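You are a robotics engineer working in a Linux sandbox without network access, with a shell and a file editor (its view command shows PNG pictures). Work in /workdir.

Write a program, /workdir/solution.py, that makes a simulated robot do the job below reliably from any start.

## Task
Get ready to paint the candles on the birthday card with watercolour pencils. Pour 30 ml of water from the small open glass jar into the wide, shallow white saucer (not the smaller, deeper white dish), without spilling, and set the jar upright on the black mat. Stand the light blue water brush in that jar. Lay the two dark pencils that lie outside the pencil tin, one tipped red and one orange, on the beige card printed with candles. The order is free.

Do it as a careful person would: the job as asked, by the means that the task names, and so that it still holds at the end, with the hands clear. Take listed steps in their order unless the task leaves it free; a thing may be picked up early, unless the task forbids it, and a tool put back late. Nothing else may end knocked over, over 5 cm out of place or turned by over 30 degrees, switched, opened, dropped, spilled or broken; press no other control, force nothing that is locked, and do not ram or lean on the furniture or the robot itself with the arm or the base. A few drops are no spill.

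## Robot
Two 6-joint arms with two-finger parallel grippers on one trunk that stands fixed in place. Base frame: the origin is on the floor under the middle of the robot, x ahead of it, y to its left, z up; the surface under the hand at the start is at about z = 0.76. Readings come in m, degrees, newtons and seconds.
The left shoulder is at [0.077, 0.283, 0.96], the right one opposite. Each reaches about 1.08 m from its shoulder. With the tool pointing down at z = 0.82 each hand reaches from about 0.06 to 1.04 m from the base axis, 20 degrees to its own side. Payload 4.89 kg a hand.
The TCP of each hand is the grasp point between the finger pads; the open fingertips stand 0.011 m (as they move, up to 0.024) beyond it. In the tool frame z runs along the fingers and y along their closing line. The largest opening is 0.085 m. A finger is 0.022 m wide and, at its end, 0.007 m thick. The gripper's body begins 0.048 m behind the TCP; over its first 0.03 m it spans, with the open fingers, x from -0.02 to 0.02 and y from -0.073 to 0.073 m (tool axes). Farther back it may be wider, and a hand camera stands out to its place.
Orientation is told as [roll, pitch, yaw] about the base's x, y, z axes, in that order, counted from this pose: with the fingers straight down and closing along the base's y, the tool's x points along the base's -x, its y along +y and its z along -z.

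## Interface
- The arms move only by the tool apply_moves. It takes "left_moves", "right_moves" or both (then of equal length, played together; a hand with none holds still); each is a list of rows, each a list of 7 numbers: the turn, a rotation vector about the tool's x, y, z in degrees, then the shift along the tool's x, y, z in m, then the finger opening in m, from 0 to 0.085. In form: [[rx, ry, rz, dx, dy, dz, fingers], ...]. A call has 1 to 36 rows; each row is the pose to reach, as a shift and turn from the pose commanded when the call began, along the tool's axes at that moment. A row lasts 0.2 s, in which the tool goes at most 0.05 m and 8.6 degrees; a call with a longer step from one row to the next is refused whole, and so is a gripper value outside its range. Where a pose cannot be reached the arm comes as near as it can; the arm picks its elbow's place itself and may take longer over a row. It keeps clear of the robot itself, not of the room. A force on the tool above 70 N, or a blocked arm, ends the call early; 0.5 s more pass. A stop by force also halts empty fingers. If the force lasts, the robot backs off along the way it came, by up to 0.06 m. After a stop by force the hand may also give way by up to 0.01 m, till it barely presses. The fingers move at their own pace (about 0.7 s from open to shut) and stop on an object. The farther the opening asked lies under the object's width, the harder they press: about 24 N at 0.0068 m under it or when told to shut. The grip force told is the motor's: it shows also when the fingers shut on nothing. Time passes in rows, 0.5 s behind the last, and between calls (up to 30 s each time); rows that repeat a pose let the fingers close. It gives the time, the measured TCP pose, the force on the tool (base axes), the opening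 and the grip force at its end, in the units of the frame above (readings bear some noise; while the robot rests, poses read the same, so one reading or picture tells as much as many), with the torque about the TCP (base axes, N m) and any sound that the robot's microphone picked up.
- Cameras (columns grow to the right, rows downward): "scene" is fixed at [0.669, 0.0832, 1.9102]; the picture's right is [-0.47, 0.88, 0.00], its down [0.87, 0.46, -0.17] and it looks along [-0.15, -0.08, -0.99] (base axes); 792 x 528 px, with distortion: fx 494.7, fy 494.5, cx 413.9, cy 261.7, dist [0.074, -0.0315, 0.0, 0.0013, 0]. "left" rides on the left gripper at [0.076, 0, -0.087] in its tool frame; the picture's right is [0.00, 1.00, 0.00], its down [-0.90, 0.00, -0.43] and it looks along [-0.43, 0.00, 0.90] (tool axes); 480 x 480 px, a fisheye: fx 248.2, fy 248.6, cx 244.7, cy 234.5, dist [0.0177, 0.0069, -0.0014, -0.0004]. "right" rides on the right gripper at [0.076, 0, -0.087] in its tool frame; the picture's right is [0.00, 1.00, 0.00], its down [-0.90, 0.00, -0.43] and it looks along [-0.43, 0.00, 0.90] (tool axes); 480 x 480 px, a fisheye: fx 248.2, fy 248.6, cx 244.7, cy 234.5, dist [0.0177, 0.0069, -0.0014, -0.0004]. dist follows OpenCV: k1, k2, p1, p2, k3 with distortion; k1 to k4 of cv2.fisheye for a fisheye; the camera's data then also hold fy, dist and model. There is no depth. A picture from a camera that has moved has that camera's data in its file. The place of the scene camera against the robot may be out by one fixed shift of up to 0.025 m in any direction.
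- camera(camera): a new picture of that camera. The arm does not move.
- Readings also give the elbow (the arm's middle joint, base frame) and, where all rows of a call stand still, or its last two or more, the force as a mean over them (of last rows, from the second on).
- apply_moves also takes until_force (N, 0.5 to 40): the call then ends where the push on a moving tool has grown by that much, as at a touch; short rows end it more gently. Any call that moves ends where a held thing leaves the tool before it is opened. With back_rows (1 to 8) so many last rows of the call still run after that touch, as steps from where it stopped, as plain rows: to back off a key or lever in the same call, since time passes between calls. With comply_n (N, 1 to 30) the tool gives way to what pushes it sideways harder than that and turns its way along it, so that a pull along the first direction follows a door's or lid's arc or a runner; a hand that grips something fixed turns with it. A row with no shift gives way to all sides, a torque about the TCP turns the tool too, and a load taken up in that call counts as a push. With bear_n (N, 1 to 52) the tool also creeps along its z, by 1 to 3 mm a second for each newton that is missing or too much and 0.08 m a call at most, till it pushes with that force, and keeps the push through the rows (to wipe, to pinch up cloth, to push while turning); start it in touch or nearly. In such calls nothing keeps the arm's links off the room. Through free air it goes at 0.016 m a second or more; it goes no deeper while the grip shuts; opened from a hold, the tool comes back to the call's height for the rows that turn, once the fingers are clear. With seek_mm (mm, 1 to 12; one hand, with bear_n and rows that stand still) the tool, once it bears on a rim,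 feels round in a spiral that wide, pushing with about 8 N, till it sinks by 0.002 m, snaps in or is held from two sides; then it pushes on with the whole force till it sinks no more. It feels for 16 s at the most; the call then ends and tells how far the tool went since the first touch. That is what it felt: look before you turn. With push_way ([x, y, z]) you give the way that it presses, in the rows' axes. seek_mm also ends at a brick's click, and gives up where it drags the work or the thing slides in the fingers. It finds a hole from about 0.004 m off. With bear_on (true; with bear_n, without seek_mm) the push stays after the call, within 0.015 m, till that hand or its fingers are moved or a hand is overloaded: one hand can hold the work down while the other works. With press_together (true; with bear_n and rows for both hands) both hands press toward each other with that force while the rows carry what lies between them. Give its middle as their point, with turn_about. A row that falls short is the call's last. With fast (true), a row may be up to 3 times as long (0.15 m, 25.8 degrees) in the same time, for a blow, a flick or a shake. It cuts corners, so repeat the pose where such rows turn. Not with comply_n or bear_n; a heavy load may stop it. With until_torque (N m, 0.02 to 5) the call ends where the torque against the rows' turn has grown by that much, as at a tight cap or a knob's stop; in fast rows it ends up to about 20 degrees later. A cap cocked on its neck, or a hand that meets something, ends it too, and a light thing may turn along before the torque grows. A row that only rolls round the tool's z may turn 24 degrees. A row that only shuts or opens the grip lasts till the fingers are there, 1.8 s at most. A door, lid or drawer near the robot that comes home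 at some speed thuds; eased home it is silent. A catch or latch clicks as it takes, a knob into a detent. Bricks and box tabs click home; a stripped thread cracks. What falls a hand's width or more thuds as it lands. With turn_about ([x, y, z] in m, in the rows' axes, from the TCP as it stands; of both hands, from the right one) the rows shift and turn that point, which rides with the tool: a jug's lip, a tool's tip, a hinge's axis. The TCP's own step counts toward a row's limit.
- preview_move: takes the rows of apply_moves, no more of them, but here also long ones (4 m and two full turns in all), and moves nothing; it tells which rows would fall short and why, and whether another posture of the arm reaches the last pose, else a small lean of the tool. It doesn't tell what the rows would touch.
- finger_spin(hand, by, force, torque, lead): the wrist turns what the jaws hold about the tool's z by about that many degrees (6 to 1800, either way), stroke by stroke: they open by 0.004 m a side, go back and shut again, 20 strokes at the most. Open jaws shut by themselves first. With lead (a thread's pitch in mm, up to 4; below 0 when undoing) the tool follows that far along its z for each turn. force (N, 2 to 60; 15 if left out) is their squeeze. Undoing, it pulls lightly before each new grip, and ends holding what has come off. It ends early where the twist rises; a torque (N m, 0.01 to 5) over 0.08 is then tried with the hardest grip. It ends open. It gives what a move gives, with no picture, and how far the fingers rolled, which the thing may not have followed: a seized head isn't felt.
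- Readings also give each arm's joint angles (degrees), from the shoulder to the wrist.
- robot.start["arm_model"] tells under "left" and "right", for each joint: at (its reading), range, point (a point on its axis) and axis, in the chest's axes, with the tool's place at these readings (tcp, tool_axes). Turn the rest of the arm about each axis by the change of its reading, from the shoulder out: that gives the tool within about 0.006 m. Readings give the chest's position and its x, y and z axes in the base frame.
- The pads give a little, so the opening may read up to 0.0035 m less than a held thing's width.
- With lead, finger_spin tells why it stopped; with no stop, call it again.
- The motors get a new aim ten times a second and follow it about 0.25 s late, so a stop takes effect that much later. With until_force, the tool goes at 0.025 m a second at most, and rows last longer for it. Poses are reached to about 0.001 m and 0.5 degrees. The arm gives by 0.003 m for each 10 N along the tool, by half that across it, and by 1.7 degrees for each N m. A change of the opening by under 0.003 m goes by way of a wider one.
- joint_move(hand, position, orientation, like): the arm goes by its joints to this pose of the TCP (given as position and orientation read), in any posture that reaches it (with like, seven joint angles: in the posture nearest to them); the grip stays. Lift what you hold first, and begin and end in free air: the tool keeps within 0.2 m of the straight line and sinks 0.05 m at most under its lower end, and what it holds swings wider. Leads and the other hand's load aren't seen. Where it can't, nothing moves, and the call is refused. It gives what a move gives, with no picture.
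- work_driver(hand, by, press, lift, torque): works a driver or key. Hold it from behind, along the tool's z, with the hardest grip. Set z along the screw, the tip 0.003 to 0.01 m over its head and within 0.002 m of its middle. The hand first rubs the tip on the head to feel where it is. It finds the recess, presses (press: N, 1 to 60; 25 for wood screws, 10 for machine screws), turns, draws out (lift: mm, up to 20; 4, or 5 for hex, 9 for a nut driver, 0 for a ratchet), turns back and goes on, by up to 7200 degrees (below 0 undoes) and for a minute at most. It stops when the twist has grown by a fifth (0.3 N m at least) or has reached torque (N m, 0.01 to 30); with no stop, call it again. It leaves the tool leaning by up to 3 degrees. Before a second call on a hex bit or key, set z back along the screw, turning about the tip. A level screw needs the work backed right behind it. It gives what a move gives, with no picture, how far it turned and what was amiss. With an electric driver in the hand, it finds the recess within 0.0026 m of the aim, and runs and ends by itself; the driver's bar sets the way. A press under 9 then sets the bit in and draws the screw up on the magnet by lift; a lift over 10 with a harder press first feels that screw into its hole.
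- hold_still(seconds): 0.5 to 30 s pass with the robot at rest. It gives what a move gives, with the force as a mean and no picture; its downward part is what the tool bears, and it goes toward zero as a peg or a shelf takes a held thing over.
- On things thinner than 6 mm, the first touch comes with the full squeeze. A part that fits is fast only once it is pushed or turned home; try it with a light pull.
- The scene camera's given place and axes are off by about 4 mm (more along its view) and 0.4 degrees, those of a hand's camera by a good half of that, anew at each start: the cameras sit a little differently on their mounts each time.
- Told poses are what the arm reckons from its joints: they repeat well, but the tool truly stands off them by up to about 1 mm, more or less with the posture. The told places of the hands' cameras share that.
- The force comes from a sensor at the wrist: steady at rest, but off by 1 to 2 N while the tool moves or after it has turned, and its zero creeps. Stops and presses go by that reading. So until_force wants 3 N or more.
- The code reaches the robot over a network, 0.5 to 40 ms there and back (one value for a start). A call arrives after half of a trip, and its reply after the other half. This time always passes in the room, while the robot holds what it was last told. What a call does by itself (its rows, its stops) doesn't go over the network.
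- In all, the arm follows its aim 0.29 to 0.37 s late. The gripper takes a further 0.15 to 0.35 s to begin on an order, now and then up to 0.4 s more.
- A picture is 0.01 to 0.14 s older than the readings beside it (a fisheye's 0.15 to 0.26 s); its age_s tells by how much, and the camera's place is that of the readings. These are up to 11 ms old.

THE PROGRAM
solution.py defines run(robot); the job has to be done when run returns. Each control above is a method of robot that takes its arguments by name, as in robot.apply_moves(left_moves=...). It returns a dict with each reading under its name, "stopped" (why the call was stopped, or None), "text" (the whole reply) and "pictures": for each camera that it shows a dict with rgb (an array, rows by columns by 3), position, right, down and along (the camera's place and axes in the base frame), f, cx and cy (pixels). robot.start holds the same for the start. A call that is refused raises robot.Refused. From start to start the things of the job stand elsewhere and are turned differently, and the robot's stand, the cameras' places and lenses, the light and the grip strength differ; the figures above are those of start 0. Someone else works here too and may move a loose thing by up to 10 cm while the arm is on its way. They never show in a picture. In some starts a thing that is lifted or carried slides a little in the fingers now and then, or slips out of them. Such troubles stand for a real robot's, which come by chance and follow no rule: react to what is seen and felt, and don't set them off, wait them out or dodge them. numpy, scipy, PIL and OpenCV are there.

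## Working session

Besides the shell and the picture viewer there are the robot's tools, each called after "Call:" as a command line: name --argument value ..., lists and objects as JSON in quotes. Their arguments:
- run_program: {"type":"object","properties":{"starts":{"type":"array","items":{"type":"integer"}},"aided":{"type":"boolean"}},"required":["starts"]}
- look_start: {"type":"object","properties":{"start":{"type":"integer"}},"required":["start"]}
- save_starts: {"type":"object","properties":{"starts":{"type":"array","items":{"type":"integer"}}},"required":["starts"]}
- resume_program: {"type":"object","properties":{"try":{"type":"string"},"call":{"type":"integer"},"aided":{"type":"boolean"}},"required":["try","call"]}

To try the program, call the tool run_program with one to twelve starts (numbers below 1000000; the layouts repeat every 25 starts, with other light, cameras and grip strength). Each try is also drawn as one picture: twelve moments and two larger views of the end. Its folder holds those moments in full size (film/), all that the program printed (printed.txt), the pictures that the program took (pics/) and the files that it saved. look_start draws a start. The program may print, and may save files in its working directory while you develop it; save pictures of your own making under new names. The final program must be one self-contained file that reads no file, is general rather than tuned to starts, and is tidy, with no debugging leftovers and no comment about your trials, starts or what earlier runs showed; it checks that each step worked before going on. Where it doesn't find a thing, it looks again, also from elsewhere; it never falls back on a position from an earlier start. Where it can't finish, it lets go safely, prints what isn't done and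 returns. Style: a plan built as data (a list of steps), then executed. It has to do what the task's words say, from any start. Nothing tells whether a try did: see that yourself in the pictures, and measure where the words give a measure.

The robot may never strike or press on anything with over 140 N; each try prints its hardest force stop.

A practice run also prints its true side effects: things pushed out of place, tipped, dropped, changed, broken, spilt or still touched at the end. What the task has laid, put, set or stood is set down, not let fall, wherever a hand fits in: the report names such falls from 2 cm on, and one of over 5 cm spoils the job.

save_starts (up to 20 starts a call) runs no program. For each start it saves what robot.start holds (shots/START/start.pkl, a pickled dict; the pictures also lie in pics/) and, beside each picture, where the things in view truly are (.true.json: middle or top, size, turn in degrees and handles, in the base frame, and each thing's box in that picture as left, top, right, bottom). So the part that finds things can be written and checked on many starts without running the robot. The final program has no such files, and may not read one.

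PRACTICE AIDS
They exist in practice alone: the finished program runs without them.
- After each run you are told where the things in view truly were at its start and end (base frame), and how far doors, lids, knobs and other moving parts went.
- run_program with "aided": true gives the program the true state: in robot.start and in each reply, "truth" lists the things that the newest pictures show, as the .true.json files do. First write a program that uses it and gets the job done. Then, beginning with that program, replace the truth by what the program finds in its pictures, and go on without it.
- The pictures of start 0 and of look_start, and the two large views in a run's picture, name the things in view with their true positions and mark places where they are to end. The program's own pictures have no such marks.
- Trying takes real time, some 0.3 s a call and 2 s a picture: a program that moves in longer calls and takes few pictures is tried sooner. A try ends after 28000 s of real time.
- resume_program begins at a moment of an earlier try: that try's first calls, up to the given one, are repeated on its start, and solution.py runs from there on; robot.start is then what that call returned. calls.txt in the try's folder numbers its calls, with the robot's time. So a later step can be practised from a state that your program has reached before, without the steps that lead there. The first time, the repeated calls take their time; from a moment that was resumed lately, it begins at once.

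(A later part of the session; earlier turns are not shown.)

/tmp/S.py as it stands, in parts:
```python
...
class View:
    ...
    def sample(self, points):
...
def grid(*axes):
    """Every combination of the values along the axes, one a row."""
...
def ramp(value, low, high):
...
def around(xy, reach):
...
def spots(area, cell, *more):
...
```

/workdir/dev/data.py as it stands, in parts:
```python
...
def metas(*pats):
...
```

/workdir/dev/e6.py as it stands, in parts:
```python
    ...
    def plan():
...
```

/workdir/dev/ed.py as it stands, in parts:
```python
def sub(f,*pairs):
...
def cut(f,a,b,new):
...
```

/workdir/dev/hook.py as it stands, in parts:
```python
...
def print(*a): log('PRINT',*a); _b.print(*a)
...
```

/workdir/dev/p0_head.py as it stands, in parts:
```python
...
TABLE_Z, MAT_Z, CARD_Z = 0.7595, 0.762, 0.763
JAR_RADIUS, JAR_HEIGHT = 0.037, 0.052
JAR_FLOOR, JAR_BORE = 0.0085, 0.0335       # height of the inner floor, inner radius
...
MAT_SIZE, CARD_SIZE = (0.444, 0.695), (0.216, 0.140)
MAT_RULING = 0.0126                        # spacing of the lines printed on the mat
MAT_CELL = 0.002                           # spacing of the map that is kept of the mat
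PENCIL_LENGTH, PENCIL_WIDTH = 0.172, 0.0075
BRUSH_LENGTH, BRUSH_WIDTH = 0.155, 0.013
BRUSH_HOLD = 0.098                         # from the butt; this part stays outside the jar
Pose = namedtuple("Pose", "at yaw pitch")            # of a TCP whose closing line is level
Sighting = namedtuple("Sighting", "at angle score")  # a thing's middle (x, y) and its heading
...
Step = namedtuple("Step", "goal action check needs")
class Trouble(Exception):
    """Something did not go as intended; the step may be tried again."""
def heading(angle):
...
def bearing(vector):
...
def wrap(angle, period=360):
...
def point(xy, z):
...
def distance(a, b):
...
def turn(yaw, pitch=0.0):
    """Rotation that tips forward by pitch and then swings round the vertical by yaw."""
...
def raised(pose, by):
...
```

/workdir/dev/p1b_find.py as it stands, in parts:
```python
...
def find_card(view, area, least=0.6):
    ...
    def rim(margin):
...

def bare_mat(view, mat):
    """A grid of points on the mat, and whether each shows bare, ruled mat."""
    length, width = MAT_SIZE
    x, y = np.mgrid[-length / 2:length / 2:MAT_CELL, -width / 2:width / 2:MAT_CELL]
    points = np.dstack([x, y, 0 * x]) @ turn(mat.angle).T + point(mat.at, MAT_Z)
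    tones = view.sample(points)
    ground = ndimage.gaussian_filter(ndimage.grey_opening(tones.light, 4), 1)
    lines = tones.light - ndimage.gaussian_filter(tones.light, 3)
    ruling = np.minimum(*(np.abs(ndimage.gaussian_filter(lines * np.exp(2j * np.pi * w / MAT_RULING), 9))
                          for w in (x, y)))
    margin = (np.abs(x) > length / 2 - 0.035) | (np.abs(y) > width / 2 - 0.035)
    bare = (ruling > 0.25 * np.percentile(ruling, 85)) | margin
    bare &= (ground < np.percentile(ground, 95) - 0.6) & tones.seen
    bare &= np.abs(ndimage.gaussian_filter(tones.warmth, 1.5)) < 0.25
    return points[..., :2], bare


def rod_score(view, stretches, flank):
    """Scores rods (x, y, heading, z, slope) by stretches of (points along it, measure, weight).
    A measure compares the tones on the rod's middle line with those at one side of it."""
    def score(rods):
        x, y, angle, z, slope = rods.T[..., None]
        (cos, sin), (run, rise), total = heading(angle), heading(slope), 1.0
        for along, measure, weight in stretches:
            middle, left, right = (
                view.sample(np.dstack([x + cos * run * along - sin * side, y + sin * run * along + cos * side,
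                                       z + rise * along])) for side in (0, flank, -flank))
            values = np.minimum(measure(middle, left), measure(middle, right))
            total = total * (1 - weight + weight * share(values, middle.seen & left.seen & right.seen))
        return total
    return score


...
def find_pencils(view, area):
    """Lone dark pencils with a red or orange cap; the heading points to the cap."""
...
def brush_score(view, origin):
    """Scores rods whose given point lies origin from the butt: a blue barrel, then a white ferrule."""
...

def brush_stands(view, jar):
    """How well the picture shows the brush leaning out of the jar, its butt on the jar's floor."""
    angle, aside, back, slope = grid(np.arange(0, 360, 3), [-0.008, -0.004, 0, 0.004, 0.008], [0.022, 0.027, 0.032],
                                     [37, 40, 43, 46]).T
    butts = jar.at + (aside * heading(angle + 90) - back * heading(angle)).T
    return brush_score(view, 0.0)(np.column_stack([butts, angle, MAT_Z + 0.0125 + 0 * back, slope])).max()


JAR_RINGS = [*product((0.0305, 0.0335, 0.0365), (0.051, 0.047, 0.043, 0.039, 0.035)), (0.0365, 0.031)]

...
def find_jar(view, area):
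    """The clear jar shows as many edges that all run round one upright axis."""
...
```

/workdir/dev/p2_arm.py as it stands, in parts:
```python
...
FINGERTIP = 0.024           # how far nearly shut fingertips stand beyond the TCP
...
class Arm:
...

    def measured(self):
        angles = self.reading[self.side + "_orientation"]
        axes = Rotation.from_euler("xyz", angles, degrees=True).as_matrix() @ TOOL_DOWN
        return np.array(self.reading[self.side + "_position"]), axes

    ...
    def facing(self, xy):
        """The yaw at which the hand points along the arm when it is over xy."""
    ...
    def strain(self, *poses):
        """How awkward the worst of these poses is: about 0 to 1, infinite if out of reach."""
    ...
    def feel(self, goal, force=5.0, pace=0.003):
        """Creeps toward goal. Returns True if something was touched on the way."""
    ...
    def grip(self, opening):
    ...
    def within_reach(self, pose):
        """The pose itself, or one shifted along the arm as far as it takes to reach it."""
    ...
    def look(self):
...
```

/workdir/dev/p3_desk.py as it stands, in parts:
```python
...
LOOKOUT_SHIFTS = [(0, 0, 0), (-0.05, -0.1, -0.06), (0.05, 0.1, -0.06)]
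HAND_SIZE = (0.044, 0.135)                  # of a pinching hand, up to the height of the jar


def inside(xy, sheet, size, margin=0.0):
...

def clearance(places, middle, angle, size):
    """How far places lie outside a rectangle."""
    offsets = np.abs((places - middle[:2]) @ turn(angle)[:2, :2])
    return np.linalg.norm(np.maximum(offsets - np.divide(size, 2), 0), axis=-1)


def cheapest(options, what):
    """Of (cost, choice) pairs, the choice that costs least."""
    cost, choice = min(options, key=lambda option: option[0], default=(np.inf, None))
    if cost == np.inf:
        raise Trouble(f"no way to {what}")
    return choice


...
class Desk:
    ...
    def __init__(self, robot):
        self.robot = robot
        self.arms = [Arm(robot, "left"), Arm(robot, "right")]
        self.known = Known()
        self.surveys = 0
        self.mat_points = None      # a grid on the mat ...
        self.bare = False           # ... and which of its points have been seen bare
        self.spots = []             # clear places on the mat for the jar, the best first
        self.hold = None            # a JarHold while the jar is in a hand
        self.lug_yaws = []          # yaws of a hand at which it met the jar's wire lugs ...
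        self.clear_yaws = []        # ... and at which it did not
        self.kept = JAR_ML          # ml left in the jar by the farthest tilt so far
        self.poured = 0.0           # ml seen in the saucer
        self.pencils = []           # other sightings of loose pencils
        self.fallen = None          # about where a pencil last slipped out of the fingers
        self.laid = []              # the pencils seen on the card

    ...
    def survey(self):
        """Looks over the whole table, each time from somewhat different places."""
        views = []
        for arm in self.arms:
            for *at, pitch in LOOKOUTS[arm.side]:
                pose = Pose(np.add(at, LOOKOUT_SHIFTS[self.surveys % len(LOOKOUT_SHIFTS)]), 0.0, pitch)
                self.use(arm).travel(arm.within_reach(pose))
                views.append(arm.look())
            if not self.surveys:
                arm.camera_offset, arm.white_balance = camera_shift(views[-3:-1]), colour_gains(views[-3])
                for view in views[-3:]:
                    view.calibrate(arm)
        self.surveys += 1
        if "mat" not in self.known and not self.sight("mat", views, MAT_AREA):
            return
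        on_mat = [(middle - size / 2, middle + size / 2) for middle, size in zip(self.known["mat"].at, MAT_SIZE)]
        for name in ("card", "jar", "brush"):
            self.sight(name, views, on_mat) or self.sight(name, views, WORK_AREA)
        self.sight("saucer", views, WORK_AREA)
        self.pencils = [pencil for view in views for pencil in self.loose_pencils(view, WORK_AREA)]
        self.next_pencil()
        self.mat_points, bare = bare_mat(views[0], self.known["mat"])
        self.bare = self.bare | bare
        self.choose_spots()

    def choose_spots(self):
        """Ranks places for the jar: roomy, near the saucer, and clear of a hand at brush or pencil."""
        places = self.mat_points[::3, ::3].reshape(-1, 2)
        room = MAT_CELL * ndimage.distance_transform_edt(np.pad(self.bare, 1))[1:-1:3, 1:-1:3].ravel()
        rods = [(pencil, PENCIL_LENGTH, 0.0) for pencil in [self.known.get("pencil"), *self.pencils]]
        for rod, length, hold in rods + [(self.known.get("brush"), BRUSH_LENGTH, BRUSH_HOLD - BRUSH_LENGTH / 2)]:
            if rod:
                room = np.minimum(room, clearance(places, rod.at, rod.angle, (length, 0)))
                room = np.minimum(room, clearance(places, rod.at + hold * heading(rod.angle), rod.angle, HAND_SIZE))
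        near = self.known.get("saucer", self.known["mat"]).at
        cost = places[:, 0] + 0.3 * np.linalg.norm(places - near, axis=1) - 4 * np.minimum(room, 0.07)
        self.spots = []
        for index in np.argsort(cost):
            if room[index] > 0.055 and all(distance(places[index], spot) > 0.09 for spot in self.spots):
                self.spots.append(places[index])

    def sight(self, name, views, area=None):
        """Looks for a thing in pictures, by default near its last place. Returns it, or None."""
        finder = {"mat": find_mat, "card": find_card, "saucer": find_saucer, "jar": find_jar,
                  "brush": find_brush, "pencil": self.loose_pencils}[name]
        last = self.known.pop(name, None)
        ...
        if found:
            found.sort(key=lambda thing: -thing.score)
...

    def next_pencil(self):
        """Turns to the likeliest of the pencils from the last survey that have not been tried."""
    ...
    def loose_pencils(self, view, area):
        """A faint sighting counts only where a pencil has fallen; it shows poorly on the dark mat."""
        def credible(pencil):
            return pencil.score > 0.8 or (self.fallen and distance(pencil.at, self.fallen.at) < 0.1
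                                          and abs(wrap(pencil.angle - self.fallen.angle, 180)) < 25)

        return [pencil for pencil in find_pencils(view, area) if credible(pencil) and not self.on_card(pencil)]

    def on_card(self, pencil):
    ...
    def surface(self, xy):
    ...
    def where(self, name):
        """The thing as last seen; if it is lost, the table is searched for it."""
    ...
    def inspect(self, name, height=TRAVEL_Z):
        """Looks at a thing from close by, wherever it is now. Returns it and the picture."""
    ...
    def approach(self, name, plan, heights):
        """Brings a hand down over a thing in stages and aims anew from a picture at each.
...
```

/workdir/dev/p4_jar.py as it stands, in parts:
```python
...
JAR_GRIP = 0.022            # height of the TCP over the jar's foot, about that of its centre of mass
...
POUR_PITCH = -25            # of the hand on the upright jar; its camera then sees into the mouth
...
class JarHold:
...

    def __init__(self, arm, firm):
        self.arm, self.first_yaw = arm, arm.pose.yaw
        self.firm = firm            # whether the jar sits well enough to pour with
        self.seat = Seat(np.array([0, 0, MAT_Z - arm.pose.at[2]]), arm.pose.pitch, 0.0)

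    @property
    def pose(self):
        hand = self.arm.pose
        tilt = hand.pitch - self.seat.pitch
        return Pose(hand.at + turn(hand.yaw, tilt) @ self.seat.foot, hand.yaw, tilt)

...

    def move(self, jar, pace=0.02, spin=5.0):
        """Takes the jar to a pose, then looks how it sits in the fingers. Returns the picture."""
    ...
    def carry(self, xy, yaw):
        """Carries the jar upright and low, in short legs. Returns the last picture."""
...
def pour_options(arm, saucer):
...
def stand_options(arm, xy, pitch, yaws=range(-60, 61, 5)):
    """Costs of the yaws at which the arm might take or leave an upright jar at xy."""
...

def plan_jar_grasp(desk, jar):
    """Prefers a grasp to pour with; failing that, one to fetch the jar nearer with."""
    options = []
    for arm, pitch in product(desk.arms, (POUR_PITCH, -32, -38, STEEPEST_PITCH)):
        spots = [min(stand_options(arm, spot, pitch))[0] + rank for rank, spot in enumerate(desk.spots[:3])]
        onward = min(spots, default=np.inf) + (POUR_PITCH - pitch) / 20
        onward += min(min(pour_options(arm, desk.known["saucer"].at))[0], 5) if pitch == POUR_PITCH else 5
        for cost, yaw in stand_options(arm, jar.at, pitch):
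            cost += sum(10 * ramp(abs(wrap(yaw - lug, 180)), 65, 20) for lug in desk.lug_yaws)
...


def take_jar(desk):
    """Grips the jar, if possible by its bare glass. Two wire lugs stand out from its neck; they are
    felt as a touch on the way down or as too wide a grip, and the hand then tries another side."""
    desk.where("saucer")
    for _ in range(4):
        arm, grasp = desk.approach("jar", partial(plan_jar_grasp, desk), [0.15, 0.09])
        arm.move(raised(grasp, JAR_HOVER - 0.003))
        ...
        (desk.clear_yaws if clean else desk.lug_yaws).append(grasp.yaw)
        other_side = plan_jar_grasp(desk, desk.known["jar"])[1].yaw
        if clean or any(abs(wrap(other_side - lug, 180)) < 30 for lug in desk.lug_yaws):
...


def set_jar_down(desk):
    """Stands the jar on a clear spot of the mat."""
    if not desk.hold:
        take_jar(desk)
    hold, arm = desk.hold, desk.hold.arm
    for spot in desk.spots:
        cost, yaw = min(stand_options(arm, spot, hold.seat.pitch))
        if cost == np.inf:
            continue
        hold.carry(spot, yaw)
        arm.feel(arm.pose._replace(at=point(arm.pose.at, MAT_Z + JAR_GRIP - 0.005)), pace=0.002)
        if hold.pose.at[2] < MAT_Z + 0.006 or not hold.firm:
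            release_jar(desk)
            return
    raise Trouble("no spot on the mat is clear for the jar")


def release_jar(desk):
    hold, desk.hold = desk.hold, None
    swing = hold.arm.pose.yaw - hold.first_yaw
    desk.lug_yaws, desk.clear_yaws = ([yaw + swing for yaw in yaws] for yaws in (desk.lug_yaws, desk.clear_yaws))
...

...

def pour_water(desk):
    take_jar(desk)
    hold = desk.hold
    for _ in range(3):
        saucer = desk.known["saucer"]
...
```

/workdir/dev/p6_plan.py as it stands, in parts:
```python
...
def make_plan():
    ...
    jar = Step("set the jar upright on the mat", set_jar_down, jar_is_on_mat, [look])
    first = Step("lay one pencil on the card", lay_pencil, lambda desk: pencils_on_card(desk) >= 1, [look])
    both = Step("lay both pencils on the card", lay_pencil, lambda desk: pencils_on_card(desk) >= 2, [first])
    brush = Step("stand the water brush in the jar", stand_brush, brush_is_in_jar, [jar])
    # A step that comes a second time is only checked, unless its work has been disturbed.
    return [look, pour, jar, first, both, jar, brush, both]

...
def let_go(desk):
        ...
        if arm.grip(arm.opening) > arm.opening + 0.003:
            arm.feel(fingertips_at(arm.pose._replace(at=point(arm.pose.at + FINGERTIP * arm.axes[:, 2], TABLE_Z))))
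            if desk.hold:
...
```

View /workdir/v/m.png

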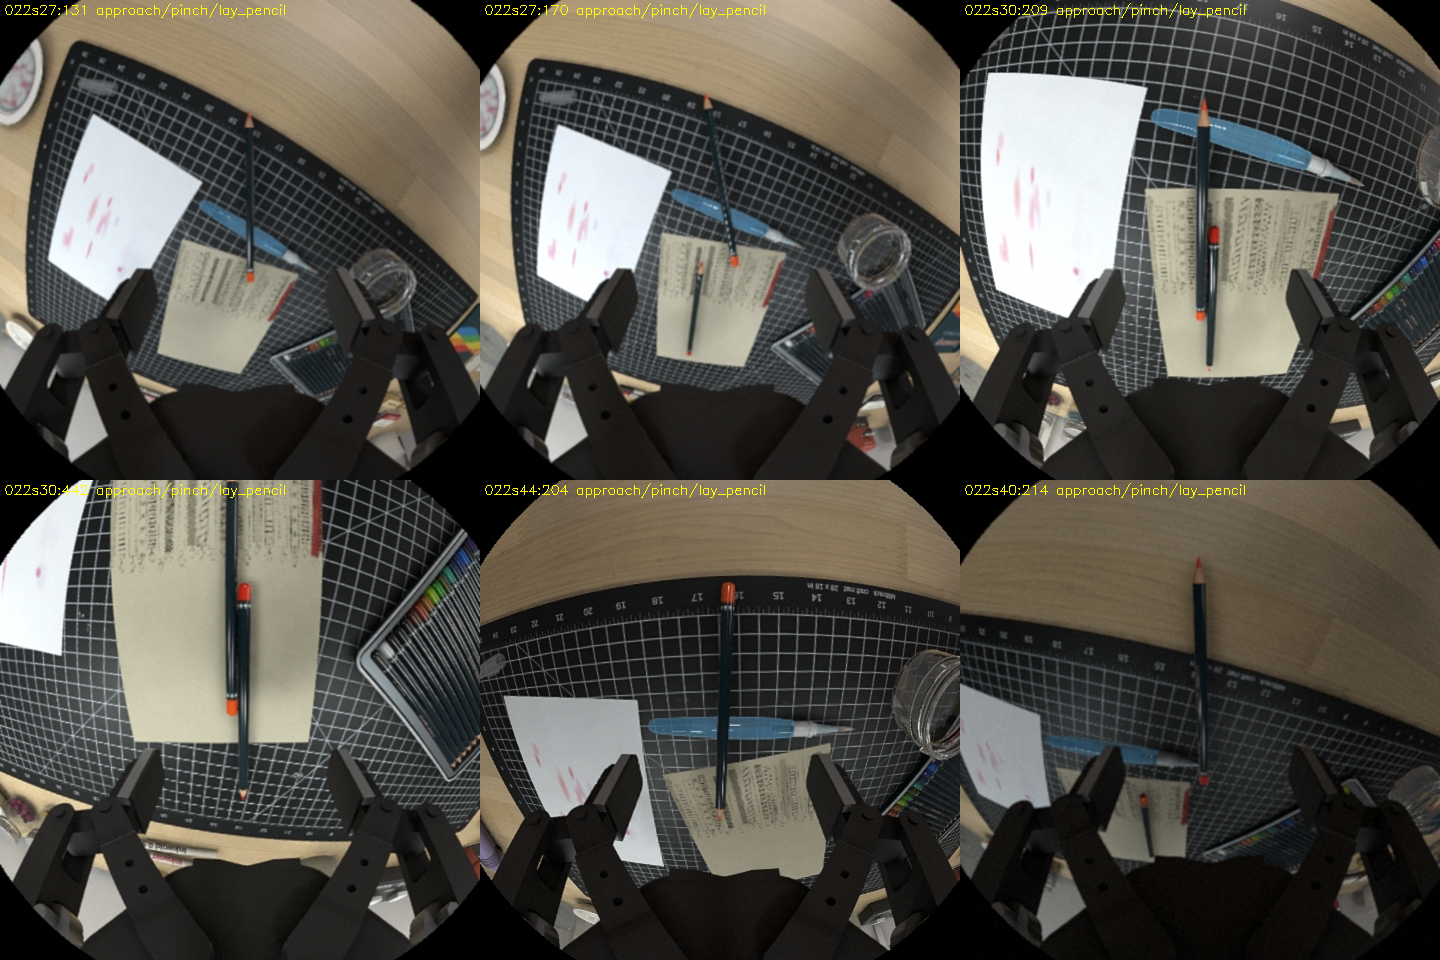

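```bash
cd /workdir/dev && mkdir -p old && cp p*.py old/ && python - <<'E'
from ed import *
cut('p1b_find.py','def bare_mat','def rod_score','''def map_mat(view, mat):
    """A grid of points on the mat, whether each shows bare, ruled mat, and the middle of the
    pencil tin, which is the largest dark patch without the ruling."""
    length, width = MAT_SIZE
    x, y = np.mgrid[-length / 2:length / 2:MAT_CELL, -width / 2:width / 2:MAT_CELL]
    points = np.dstack([x, y, 0 * x]) @ turn(mat.angle).T + point(mat.at, MAT_Z)
    tones = view.sample(points)
    ground = ndimage.gaussian_filter(ndimage.grey_opening(tones.light, 4), 1)
    lines = tones.light - ndimage.gaussian_filter(tones.light, 3)
    ruling = np.minimum(*(np.abs(ndimage.gaussian_filter(lines * np.exp(2j * np.pi * w / MAT_RULING), 9))
                          for w in (x, y)))
    margin = (np.abs(x) > length / 2 - 0.035) | (np.abs(y) > width / 2 - 0.035)
    ruled = (ruling > 0.25 * np.percentile(ruling, 85)) | margin
    dark = (ground < np.percentile(ground, 95) - 0.6) & tones.seen
    grey = np.abs(ndimage.gaussian_filter(tones.warmth, 1.5)) < 0.25
    tin = points.reshape(-1, 3)[np.argmax(ndimage.distance_transform_edt(dark & ~ruled))]
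    return points[..., :2], ruled & dark & grey, Sighting(tin[:2], 0.0, 1.0)


''')
cut('p3_desk.py','def clearance','def cheapest','''def clearance(place, middle, angle, size):
    """How far a place lies outside a rectangle; either may be given many at a time."""
    (x, y), (cos, sin) = np.moveaxis(place[..., :2] - middle[..., :2], -1, 0), heading(angle)
    along, across = np.abs(cos * x + sin * y), np.abs(cos * y - sin * x)
    return np.hypot(np.maximum(along - size[0] / 2, 0), np.maximum(across - size[1] / 2, 0))


def ahead_of(place, angle, by):
    return place[..., :2] + by * np.moveaxis(heading(angle), 0, -1)


''')
cut('p3_desk.py','    def choose_spots','    def sight','''    def choose_spots(self):
        """Ranks places for the jar: roomy, near the saucer, and clear of a hand at brush or pencil."""
        places = self.mat_points[::3, ::3].reshape(-1, 2)
        room = MAT_CELL * ndimage.distance_transform_edt(np.pad(self.bare, 1))[1:-1:3, 1:-1:3].ravel()
        cost = places[:, 0] + 0.3 * np.linalg.norm(places - self.known.get("saucer", self.known["mat"]).at, axis=1)
        rods = [(pencil, PENCIL_LENGTH, 0.0) for pencil in [self.known.get("pencil"), *self.pencils]]
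        for rod, length, hold in rods + [(self.known.get("brush"), BRUSH_LENGTH, BRUSH_HOLD - BRUSH_LENGTH / 2)]:
            if rod:
                room = np.minimum(room, clearance(places, rod.at, rod.angle, (length, 0)))
                elbow_room = clearance(places, ahead_of(rod.at, rod.angle, hold), rod.angle, HAND_SIZE)
                cost += (1.0 if hold else 0.03) * ramp(elbow_room, 0.06, 0.045)
        cost -= 4 * np.minimum(room, 0.062)
        self.spots = []
        for index in np.argsort(cost):
            if room[index] > 0.05 and all(distance(places[index], spot) > 0.02 for spot in self.spots):
                self.spots.append(places[index])

''')
sub('p3_desk.py',
('''self.mat_points, bare = bare_mat(''','''self.mat_points, bare, self.known["tin"] = map_mat('''),
('''        self.fallen = None          # about where a pencil last slipped out of the fingers
''','''        self.left_at = []           # about where pencils have left the fingers
        self.blocked = []           # where the fingers met something on their way down
'''),
('''        self.pencils = []           # other''','''        self.brush_tip = None       # (x, y) of the bristles while the brush stands in the jar
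        self.pencils = []           # other'''),
('''        """A faint sighting counts only where a pencil has fallen; it shows poorly on the dark mat."""
        def credible(pencil):
            return pencil.score > 0.8 or (self.fallen and distance(pencil.at, self.fallen.at) < 0.1
                                          and abs(wrap(pencil.angle - self.fallen.angle, 180)) < 25)
''','''        """A pencil shows poorly on the dark mat, so a faint sighting counts where one has been left."""
        def credible(pencil):
            return pencil.score > 0.8 or any(
                distance(pencil.at, left.at) < 0.1 and abs(wrap(pencil.angle - left.angle, 180)) < 25
                for left in self.left_at)
'''),
('''HAND_SIZE = (0.044, 0.135)                  # of a pinching hand, up to the height of the jar
''','''HAND_SIZE = (0.044, 0.135)                  # of a pinching hand, up to the height of the jar
HEAD_SIZE, HEAD_AHEAD = (0.14, 0.15), -0.03  # of hand and camera higher up, and where their middle is
'''))
sub('p4_jar.py',
('''        spots = [min(stand_options(arm, spot, pitch))[0] + rank for rank, spot in enumerate(desk.spots[:3])]
        onward = min(spots, default=np.inf) + (POUR_PITCH - pitch) / 20
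        onward += min(min(pour_options(arm, desk.known["saucer"].at))[0], 5) if pitch == POUR_PITCH else 5
''','''        spots = [min(stand_options(arm, spot, pitch))[0] + rank / 3 for rank, spot in enumerate(desk.spots[:5])]
        onward = min(spots + [4]) + (POUR_PITCH - pitch) / 20
        if to_pour:
            onward += min(min(pour_options(arm, desk.known["saucer"].at))[0], 6) if pitch == POUR_PITCH else 6
'''),
('def plan_jar_grasp(desk, jar):\n    """Prefers a grasp to pour with; failing that, one to fetch the jar nearer with."""',
 'def plan_jar_grasp(desk, to_pour, jar):\n    """Where no grasp will do to pour with, this is one to fetch the jar nearer with."""'),
('def take_jar(desk):','def take_jar(desk, to_pour):'),
('''    desk.where("saucer")
    for _ in range(4):
        arm, grasp = desk.approach("jar", partial(plan_jar_grasp, desk), [0.15, 0.09])''','''    plan = partial(plan_jar_grasp, desk, to_pour)
    for _ in range(4):
        arm, grasp = desk.approach("jar", plan, [0.15, 0.09])'''),
('plan_jar_grasp(desk, desk.known["jar"])[1].yaw','plan(desk.known["jar"])[1].yaw'),
('''def pour_water(desk):
    take_jar(desk)
''','''def pour_water(desk):
    desk.where("saucer")
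    take_jar(desk, to_pour=True)
'''),
('''        self.arm, self.first_yaw = arm, arm.pose.yaw
''','''        self.arm, self.grasp = arm, arm.pose
'''),('hold.first_yaw','hold.grasp.yaw'))
cut('p4_jar.py','def set_jar_down','def release_jar','''def set_jar_down(desk):
    """Stands the jar on a clear spot of the mat or, failing that, back where it was taken from."""
    if not desk.hold:
        take_jar(desk, to_pour=False)
    hold, arm, taken = desk.hold, desk.hold.arm, []
    for spot in [*desk.spots, hold.grasp.at[:2]]:
        cost, yaw = min(stand_options(arm, spot, hold.seat.pitch))
        if cost == np.inf or any(distance(spot, other) < 0.08 for other in taken):
            continue
        hold.carry(spot, yaw)
        arm.feel(arm.pose._replace(at=point(arm.pose.at, MAT_Z + JAR_GRIP - 0.005)), pace=0.002)
        if hold.pose.at[2] < MAT_Z + 0.006 or not hold.firm:
            release_jar(desk)
            return
        taken.append(spot)
    raise Trouble("no spot on the mat is clear for the jar")


''')
open('p5_rods.py','w').write('''# ----------------------------------------------------------------------------- brush and pencils

BRUSH_LIFT = 0.065          # clears the jar
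BRUSH_SLOPE = 40            # of the brush as it rests on the jar's floor and rim
BRUSH_GIRTH = 0.015         # of its barrel between the fingers
BRUSH_SEAT = 0.0195         # from the TCP to the axis of the held brush
PENCIL_LIFT = 0.036         # clears all that lies on the table but the jar
LANES = (0.02, -0.02, 0.045, -0.045)    # for pencils, beside the card's middle line; the best first


def fingertips_at(tips):
    """The hand's pose when the lowest edges of its nearly shut fingertips are at this pose."""
    lift = 0.011 * abs(np.sin(np.radians(tips.pitch)))
    return tips._replace(at=tips.at + [0, 0, lift] + FINGERTIP * turn(tips.yaw, tips.pitch)[:, 2])


def brush_room(desk, at, yaw):
    """How far a hand stays from the brush that stands in the jar."""
    if desk.brush_tip is None:
        return np.inf
    head, parts = ahead_of(at, yaw, HEAD_AHEAD), (desk.brush_tip, (desk.brush_tip + desk.known["jar"].at) / 2)
    return np.minimum(*(clearance(part, head, yaw, HEAD_SIZE) for part in parts))


def meets_jar(desk, pose):
    """Whether a hand that is down at the table would touch the jar or the brush in it."""
    return (clearance(desk.known["jar"].at, pose.at, pose.yaw, HAND_SIZE) < JAR_RADIUS + 0.01
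            or brush_room(desk, pose.at, pose.yaw) < 0.012)


def ensure_held(arm, width):
    if not max(width - 0.004, arm.opening + 0.0015) < arm.gap < width + 0.0025:
        raise Trouble("the fingers do not hold what they should")


def release(arm, opening, rise):
    arm.grip(opening)
    arm.move(arm.within_reach(raised(arm.pose, rise)), pace=0.02)


def pinch(desk, name, plan, width, squeeze, lift):
    """Picks a thin thing up with the fingertips, after moving the jar aside if that is too close.
    Returns the arm and the pose at which it took hold."""
    for landmark in ("jar", "card"):
        desk.where(landmark)
    arm, grasp = desk.approach(name, partial(plan, desk), [0.13, 0.05])
    if meets_jar(desk, grasp) and desk.brush_tip is None:
        desk.choose_spots()
        set_jar_down(desk)
        arm, grasp = desk.approach(name, partial(plan, desk), [0.13, 0.05])
    if meets_jar(desk, grasp):
        raise Trouble(f"the jar stands too close to the {name}")
    arm.move(raised(grasp, 0.05), width + 0.016)
    arm.grip(width + 0.016)
    if arm.feel(raised(grasp, 0.003), pace=0.004):
        desk.blocked.append(grasp.at)
        raise Trouble(f"something lies in the way to the {name}")
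    arm.move(grasp)
    arm.grip(squeeze)
    ensure_held(arm, width)
    arm.move(raised(grasp, lift), pace=0.015)
    ensure_held(arm, width)
    return arm, grasp


def brush_hand(butt, yaw, slope):
    """The hand's pose that puts the held brush's butt there."""
    return Pose(butt + turn(yaw, -slope) @ [BRUSH_HOLD, 0, BRUSH_SEAT], yaw, -slope)


def brush_way_in(jar, yaw):
    """The hand's poses with the brush over the jar, inside it, and leaning on its floor and rim."""
    butts = [(-0.011, JAR_HEIGHT + 0.018, BRUSH_SLOPE / 2), (-0.011, JAR_FLOOR + 0.022, BRUSH_SLOPE),
             (-0.0265, JAR_FLOOR + 0.005, BRUSH_SLOPE)]
    return [brush_hand(point(ahead_of(jar.at, yaw, ahead), MAT_Z + up), yaw, slope) for ahead, up, slope in butts]


def lean_options(desk, arm, grasp):
    """Costs of the headings in which the brush could lean out of the jar. It is best not carried
    across the jar, and does not hang over the card."""
    jar, options = desk.known["jar"], []
    for lean in arm.facing(jar.at) + np.arange(-135, 136, 15):
        across_jar = ramp(abs(wrap(lean - bearing(grasp.at[:2] - jar.at))), 30, 150)
        over_card = ramp(abs(wrap(lean - bearing(desk.known["card"].at - jar.at))), 70, 0)
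        cost = arm.strain(*brush_way_in(jar, lean)) + abs(lean - grasp.yaw) / 600 + across_jar + over_card
        options.append((cost, lean))
    return options


def plan_brush_grasp(desk, brush):
    butt = point(ahead_of(brush.at, brush.angle, -BRUSH_LENGTH / 2), desk.surface(brush.at) + BRUSH_WIDTH / 2)
    options = []
    for arm, flip in product(desk.arms, (-360, 0, 360)):
        grasp = brush_hand(butt, brush.angle + flip, 0)
        cost = arm.strain(grasp, raised(grasp, BRUSH_LIFT)) + distance(arm.base[:2], brush.at)
        options.append((cost + min(lean_options(desk, arm, grasp))[0], (arm, grasp)))
    return cheapest(options, "take the brush to the jar")


def stand_brush(desk):
    arm, grasp = pinch(desk, "brush", plan_brush_grasp, BRUSH_GIRTH, 0.007, BRUSH_LIFT)
    del desk.known["brush"]
    for _ in range(3):
        jar = desk.known["jar"]
        over, inside_jar, resting = brush_way_in(jar, cheapest(lean_options(desk, arm, grasp), "reach the jar"))
        arm.move(over, pace=0.02)
        ensure_held(arm, BRUSH_GIRTH)
        seen = desk.sight("jar", [arm.look()])
        if not seen:
            break
        if distance(seen.at, jar.at) < 0.006:
            if not arm.feel(inside_jar):
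                arm.feel(resting, pace=0.002)
            arm.grip(0.02)
            arm.grip(0.045)
            arm.move(arm.within_reach(arm.pose._replace(at=arm.pose.at - 0.07 * arm.axes[:, 2])), pace=0.02)
            return
    arm.move(raised(grasp, BRUSH_LIFT), pace=0.02)
    raise Trouble("the jar is no longer under the brush")


def brush_is_in_jar(desk):
    jar, view = desk.inspect("jar", height=0.96)
    desk.brush_tip = find_standing_brush(view, jar)
    return desk.brush_tip is not None


def lay_options(desk, arm, grasp, overhang):
    """Costs of the poses at which a pencil could be let go on the card; its middle lies overhang
    ahead of the fingertips."""
    card, options = desk.known["card"], []
    for (rank, aside), flip in product(enumerate(LANES), (-180, 0, 180)):
        lane, yaw = ahead_of(card.at, card.angle + 90, aside), card.angle + flip
        pose = fingertips_at(Pose(point(ahead_of(lane, yaw, -overhang), CARD_Z + 0.0025), yaw, grasp.pitch))
        free = all(abs((lane - other.at) @ heading(other.angle + 90)) > 0.028 for other in desk.laid)
        if free and not meets_jar(desk, pose):
            options.append((rank / 4 + arm.strain(pose, raised(pose, 0.05)) + abs(yaw - grasp.yaw) / 300, pose))
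    return options


def plan_pencil_grasp(desk, pencil):
    """Takes the pencil by its middle unless something is in the way there."""
    options, z = [], desk.surface(pencil.at) + 0.0005
    for arm, flip, pitch, overhang in product(desk.arms, (-360, -180, 0, 180, 360), (0, -15, -30),
                                              (0, -0.03, 0.03, -0.06, 0.06)):
        yaw = pencil.angle + flip
        grasp = fingertips_at(Pose(point(ahead_of(pencil.at, yaw, -overhang), z), yaw, pitch))
        cost = arm.strain(grasp, raised(grasp, 0.05)) + distance(arm.base[:2], pencil.at)
        cost += 50 * abs(overhang) - pitch / 15 + sum(5 for at in desk.blocked if distance(at, grasp.at) < 0.02)
        if cost < np.inf and not meets_jar(desk, grasp):
            options += [(cost + onward, (arm, grasp)) for onward, _ in lay_options(desk, arm, grasp, overhang)]
    return cheapest(options, "take the pencil to the card")


def way_round(desk, arm, goal, overhang):
    """The corners of a short way for a held pencil. It keeps hand and pencil off jar and brush, and
    as far as it can leads over flat ground, where a pencil that slips is easily picked up again."""
    start, end = (np.r_[pose.at[:2], pose.yaw] for pose in (arm.pose, goal))
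    scatter = np.random.default_rng(0).uniform(-1, 1, (20000, 4, 3)) * [0.3, 0.3, (end - start)[2] / 3]
    corners = np.linspace(start, end, 4) + scatter * np.array([0, 1, 1, 0])[:, None]
    ways = np.column_stack([np.interp(np.arange(31) / 10, range(4), row) for row in np.eye(4)]) @ corners
    yaws, legs = ways[..., 2], np.linalg.norm(np.gradient(ways * [1, 1, 0.001], axis=1), axis=-1)
    obstacles = [(desk.known["jar"], 0.06, 1000), (desk.known["jar"], 0.12, 20), (desk.known["tin"], 0.12, 40),
                 (desk.known.get("saucer"), 0.07, 40)] + [(pencil, 0.035, 100) for pencil in desk.laid]
    toll = 1 + 1000 * np.maximum(0.03 - brush_room(desk, ways, yaws), 0)
    for thing, radius, weight in filter(lambda obstacle: obstacle[0], obstacles):
        gaps = clearance(thing.at, ahead_of(ways, yaws, overhang), yaws, (PENCIL_LENGTH, 0))
        toll = toll + weight * np.maximum(radius - gaps, 0)
    for way in ways[np.argsort((legs * toll).sum(1))[:200]]:
        poses = [Pose(point(place, arm.pose.at[2]), place[2], goal.pitch) for place in way]
        if arm.strain(*poses) < np.inf:
            return poses[10::10]
    raise Trouble("no way to carry the pencil to the card")


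def carry_pencil(desk, arm, overhang):
    """Takes the held pencil to the card, wherever that is now, and lowers it."""
    for _ in range(3):
        card, goal = desk.known["card"], cheapest(lay_options(desk, arm, arm.pose, overhang), "reach the card")
        for pose in way_round(desk, arm, goal, overhang):
            arm.move(pose, pace=0.03)
            ensure_held(arm, PENCIL_WIDTH)
        seen = find_card(arm.look(), around(card.at, 0.12), least=0.25)
        if not seen or distance(seen[0].at, card.at) < 0.012:
            break
        desk.known["card"] = seen[0]
    arm.feel(goal)
    ensure_held(arm, PENCIL_WIDTH)


def lay_pencil(desk):
    arm, grasp = pinch(desk, "pencil", plan_pencil_grasp, PENCIL_WIDTH, 0.0, PENCIL_LIFT)
    overhang = (desk.known["pencil"].at - arm.fingertips[:2]) @ heading(grasp.yaw)
    try:
        carry_pencil(desk, arm, overhang)
    finally:
        desk.known["pencil"] = Sighting(ahead_of(arm.fingertips, arm.pose.yaw, overhang), wrap(arm.pose.yaw), 0.0)
        desk.left_at.append(desk.known["pencil"])
    release(arm, PENCIL_WIDTH + 0.016, 0.04)
    desk.next_pencil()


def pencils_on_card(desk):
    card, view = desk.inspect("card", height=0.96)
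    desk.laid = [pencil for pencil in find_pencils(view, around(card.at, 0.1))
                 if pencil.score > 0.5 and desk.on_card(pencil)]
    return len(desk.laid)


''')
cut('p1b_find.py','def brush_stands','JAR_RINGS =','''def find_standing_brush(view, jar):
    """(x, y) of the bristles if the brush leans out of the jar with its butt on the floor, else None."""
    angle, aside, back, slope = grid(np.arange(0, 360, 3), [-0.008, -0.004, 0, 0.004, 0.008], [0.022, 0.027, 0.032],
                                     [37, 40, 43, 46]).T
    butts = jar.at + (aside * heading(angle + 90) - back * heading(angle)).T
    scores = brush_score(view, 0.0)(np.column_stack([butts, angle, MAT_Z + 0.0125 + 0 * back, slope]))
    best = np.argmax(scores)
    tip = butts[best] + BRUSH_LENGTH * heading(slope[best])[0] * heading(angle[best])
    return tip if scores[best] > 0.45 else None


''')
sub('p2_arm.py',('''    def measured(self):''','''    @property
    def fingertips(self):
        return self.pose.at + FINGERTIP * self.axes[:, 2]

    def measured(self):'''))
sub('p6_plan.py',('point(arm.pose.at + FINGERTIP * arm.axes[:, 2], TABLE_Z)','point(arm.fingertips, TABLE_Z)'),
('''    brush = Step("stand the water brush in the jar", stand_brush, brush_is_in_jar, [jar])
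''',''),
('''    first = Step(''','''    brush = Step("stand the water brush in the jar", stand_brush, brush_is_in_jar, [jar])
    first = Step('''),
('[look, pour, jar, first, both, jar, brush, both]','[look, pour, jar, brush, first, both, brush]'))
E
cat > t.py <<'E'
from ev import *
for m,v in views(S,(m for m in metas('011*','017*','022*') if 'brush_is_in_jar' in m['stack'][:4] and 'survey' not in m['stack'])):
    T=m['truth']; c=np.array(T['water jar']['centre'][:2]); J=S.find_jar(v,S.around(c,0.02))
    if not J: print(m['id'],'no jar'); continue
    jar=J[0]; b=np.array(T['water brush']['centre'])
    angle, aside, back, slope = S.grid(np.arange(0, 360, 3), [-0.008, -0.004, 0, 0.004, 0.008], [0.022, 0.027, 0.032],[37, 40, 43, 46]).T
    butts = jar.at + (aside * S.heading(angle + 90) - back * S.heading(angle)).T
    sc = S.brush_score(v, 0.0)(np.column_stack([butts, angle, S.MAT_Z + 0.0125 + 0 * back, slope])); k=sc.argmax()
    if b[2]>0.8 or sc[k]>0.3: print(m['id'],'IN' if b[2]>0.8 else 'out','%.2f'%sc[k],angle[k],round(S.bearing(b[:2]-c)),'jar %.2f'%jar.score)
for d in sorted(glob.glob('/workdir/runs/022*')+glob.glob('/workdir/runs/017*')):
    for m,v in views(S,list(metas(os.path.basename(d)))[:1]):
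        mat=S.Sighting(np.array(m['truth']['craft mat']['top'][:2]),0,1); print((S.map_mat(v,mat)[2].at-mat.at).round(2),end=' ')
E
python t.py
```

```text
011s1:160 IN 0.89 84.0 80 jar 0.48
011s1:168 IN 0.89 93.0 80 jar 0.49
011s10:149 IN 0.90 90.0 86 jar 0.44
011s10:157 IN 0.92 90.0 86 jar 0.45
011s16:157 IN 0.95 90.0 84 jar 0.43
011s16:165 IN 0.95 90.0 84 jar 0.41
011s17:164 IN 0.93 90.0 88 jar 0.43
011s17:172 IN 0.89 93.0 88 jar 0.46
011s2:166 IN 0.93 87.0 88 jar 0.36
011s2:174 IN 0.94 87.0 88 jar 0.43
011s4:157 IN 0.94 84.0 78 jar 0.43
011s4:165 IN 0.91 84.0 78 jar 0.39
017s13:351 IN 0.89 81.0 78 jar 0.43
017s14:259 IN 0.89 87.0 78 jar 0.43
017s18:308 IN 0.88 78.0 74 jar 0.52
017s19:221 out 0.30 228.0 -49 jar 0.59
017s19:277 IN 0.90 69.0 62 jar 0.51
017s3:393 IN 0.96 90.0 80 jar 0.50
022s25:261 IN 0.96 90.0 92 jar 0.45
022s32:255 IN 0.96 108.0 105 jar 0.45
022s40:314 IN 0.97 198.0 -153 jar 0.30
022s44:359 IN 0.84 213.0 76 jar 0.49
[-0.    0.18] [0.   0.18] [-0.01  0.21] [-0.    0.18] [0.   0.17] [-0.03  0.19] [0.01 0.18] [0.   0.18] [-0.    0.17] [-0.02  0.19] [0.02 0.17] [-0.01  0.18] [0.   0.17] [-0.    0.19] [-0.02  0.18] [0.   0.18] 
```

```bash
cd /workdir/dev; ls -la; wc -l p*.py; cat mk.sh; cat p0_head.py
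```

```text
total 212
drwxr-xr-x 3 agent agent  4096 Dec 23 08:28 .
drwxr-xr-x 8 agent agent  4096 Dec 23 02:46 ..
-rw-r--r-- 1 agent agent  3174 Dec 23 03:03 base.py
-rw-r--r-- 1 agent agent  3459 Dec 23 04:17 data.py
-rw-r--r-- 1 agent agent  1299 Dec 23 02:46 e1.py
-rw-r--r-- 1 agent agent  1120 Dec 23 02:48 e2.py
-rw-r--r-- 1 agent agent  1738 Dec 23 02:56 e3.py
-rw-r--r-- 1 agent agent  1441 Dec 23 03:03 e4.py
-rw-r--r-- 1 agent agent  1839 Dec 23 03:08 e5.py
-rw-r--r-- 1 agent agent  7513 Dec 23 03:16 e6.py
-rw-r--r-- 1 agent agent  2250 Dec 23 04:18 e7.py
-rw-r--r-- 1 agent agent   743 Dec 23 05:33 e8.py
-rw-r--r-- 1 agent agent   201 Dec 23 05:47 e9.py
-rw-r--r-- 1 agent agent   324 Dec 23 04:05 ed.py
-rw-r--r-- 1 agent agent   393 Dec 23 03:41 ev.py
-rw-r--r-- 1 agent agent  1618 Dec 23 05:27 hd.py
-rw-r--r-- 1 agent agent  3863 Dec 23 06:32 hook.py
-rw-r--r-- 1 agent agent   716 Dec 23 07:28 inject.py
-rw-r--r-- 1 agent agent   782 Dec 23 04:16 lg.py
-rwxr-xr-x 1 agent agent   196 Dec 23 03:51 mk.sh
-rw-r--r-- 1 agent agent  1388 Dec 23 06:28 mkhold.py
-rw-r--r-- 1 agent agent   524 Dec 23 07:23 mkpen.py
-rw-r--r-- 1 agent agent   673 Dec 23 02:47 mont.py
drwxr-xr-x 2 agent agent  4096 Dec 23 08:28 old
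-rw-r--r-- 1 agent agent  2665 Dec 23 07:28 p0_head.py
-rw-r--r-- 1 agent agent  7549 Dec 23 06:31 p1a_view.py
-rw-r--r-- 1 agent agent 11816 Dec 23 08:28 p1b_find.py
-rw-r--r-- 1 agent agent  4601 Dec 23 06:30 p1c_jar.py
-rw-r--r-- 1 agent agent  6789 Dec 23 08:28 p2_arm.py
-rw-r--r-- 1 agent agent  9981 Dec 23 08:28 p3_desk.py
-rw-r--r-- 1 agent agent  9514 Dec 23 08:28 p4_jar.py
-rw-r--r-- 1 agent agent 10161 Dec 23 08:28 p5_rods.py
-rw-r--r-- 1 agent agent  2881 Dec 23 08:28 p6_plan.py
-rw-r--r-- 1 agent agent   331 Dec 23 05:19 show.py
-rw-r--r-- 1 agent agent   589 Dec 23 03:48 stub.py
-rw-r--r-- 1 agent agent  1093 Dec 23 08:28 t.py
-rw-r--r-- 1 agent agent  1171 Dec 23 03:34 t_col.py
-rw-r--r-- 1 agent agent  1053 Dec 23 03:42 t_hold.py
-rw-r--r-- 1 agent agent   626 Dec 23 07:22 t_over.py
-rw-r--r-- 1 agent agent  1623 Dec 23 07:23 t_pen.py
-rw-r--r-- 1 agent agent   954 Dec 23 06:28 t_seat.py
   74 p0_head.py
  161 p1a_view.py
  221 p1b_find.py
   79 p1c_jar.py
  147 p2_arm.py
  193 p3_desk.py
  201 p4_jar.py
  209 p5_rods.py
   78 p6_plan.py
 1363 total
#!/bin/bash
cd /workdir/dev; cat p0*.py p1*.py p2*.py p3*.py p4*.py p5*.py p6*.py $@ > ../solution.py; python -c "
import ast;ast.parse(open('/workdir/solution.py').read())"; wc -l ../solution.py
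"""Gets a craft table ready for painting a birthday card with watercolour pencils.

The job is a list of steps (make_plan) that execute() works through. Things are found with the hand
cameras: roughly from high up, then again from close by just before they are touched. Lengths are
in metres and angles in degrees, in the base frame unless a name or comment says otherwise.
"""
from collections import namedtuple
from functools import partial
from itertools import product

import cv2
import numpy as np
from scipy import ndimage
from scipy.spatial.transform import Rotation

TOOL_DOWN = np.diag([-1.0, 1.0, -1.0])     # the tool's axes at zero roll, pitch and yaw
TABLE_Z, MAT_Z, CARD_Z = 0.7595, 0.762, 0.763

JAR_RADIUS, JAR_HEIGHT = 0.037, 0.052
JAR_FLOOR, JAR_BORE = 0.0085, 0.0335       # height of the inner floor, inner radius
SAUCER_RADIUS, SAUCER_HEIGHT = 0.056, 0.014
MAT_SIZE, CARD_SIZE = (0.444, 0.695), (0.216, 0.140)
MAT_RULING = 0.0126                        # spacing of the lines printed on the mat
MAT_CELL = 0.002                           # spacing of the map that is kept of the mat
PENCIL_LENGTH, PENCIL_WIDTH = 0.172, 0.0075
BRUSH_LENGTH, BRUSH_WIDTH = 0.155, 0.013
BRUSH_HOLD = 0.098                         # from the butt; this part stays outside the jar

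Pose = namedtuple("Pose", "at yaw pitch")            # of a TCP whose closing line is level
Sighting = namedtuple("Sighting", "at angle score")  # a thing's middle (x, y) and its heading
# How the jar sits in a hand: the way from the TCP to its foot while it is upright, the hand's pitch
# at which it is upright, and how far it leans toward one finger.
Seat = namedtuple("Seat", "foot pitch roll")
Step = namedtuple("Step", "goal action check needs")


class Trouble(Exception):
    """Something did not go as intended; the step may be tried again."""


def heading(angle):
    return np.array([np.cos(np.radians(angle)), np.sin(np.radians(angle))])


def bearing(vector):
    return np.degrees(np.arctan2(vector[1], vector[0]))


def wrap(angle, period=360):
    return (angle + period / 2) % period - period / 2


def point(xy, z):
    return np.array([xy[0], xy[1], z], float)


def distance(a, b):
    return float(np.linalg.norm(np.subtract(a, b)))


def turn(yaw, pitch=0.0):
    """Rotation that tips forward by pitch and then swings round the vertical by yaw."""
    (cy, sy), (cp, sp) = heading(yaw), heading(pitch)
    return np.array([[cy * cp, -sy, cy * sp], [sy * cp, cy, sy * sp], [-sp, 0.0, cp]])


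def raised(pose, by):
    return pose._replace(at=pose.at + [0, 0, by])


def between(a, b, share):
    return type(a)(*(u + (v - u) * share for u, v in zip(a, b)))
```

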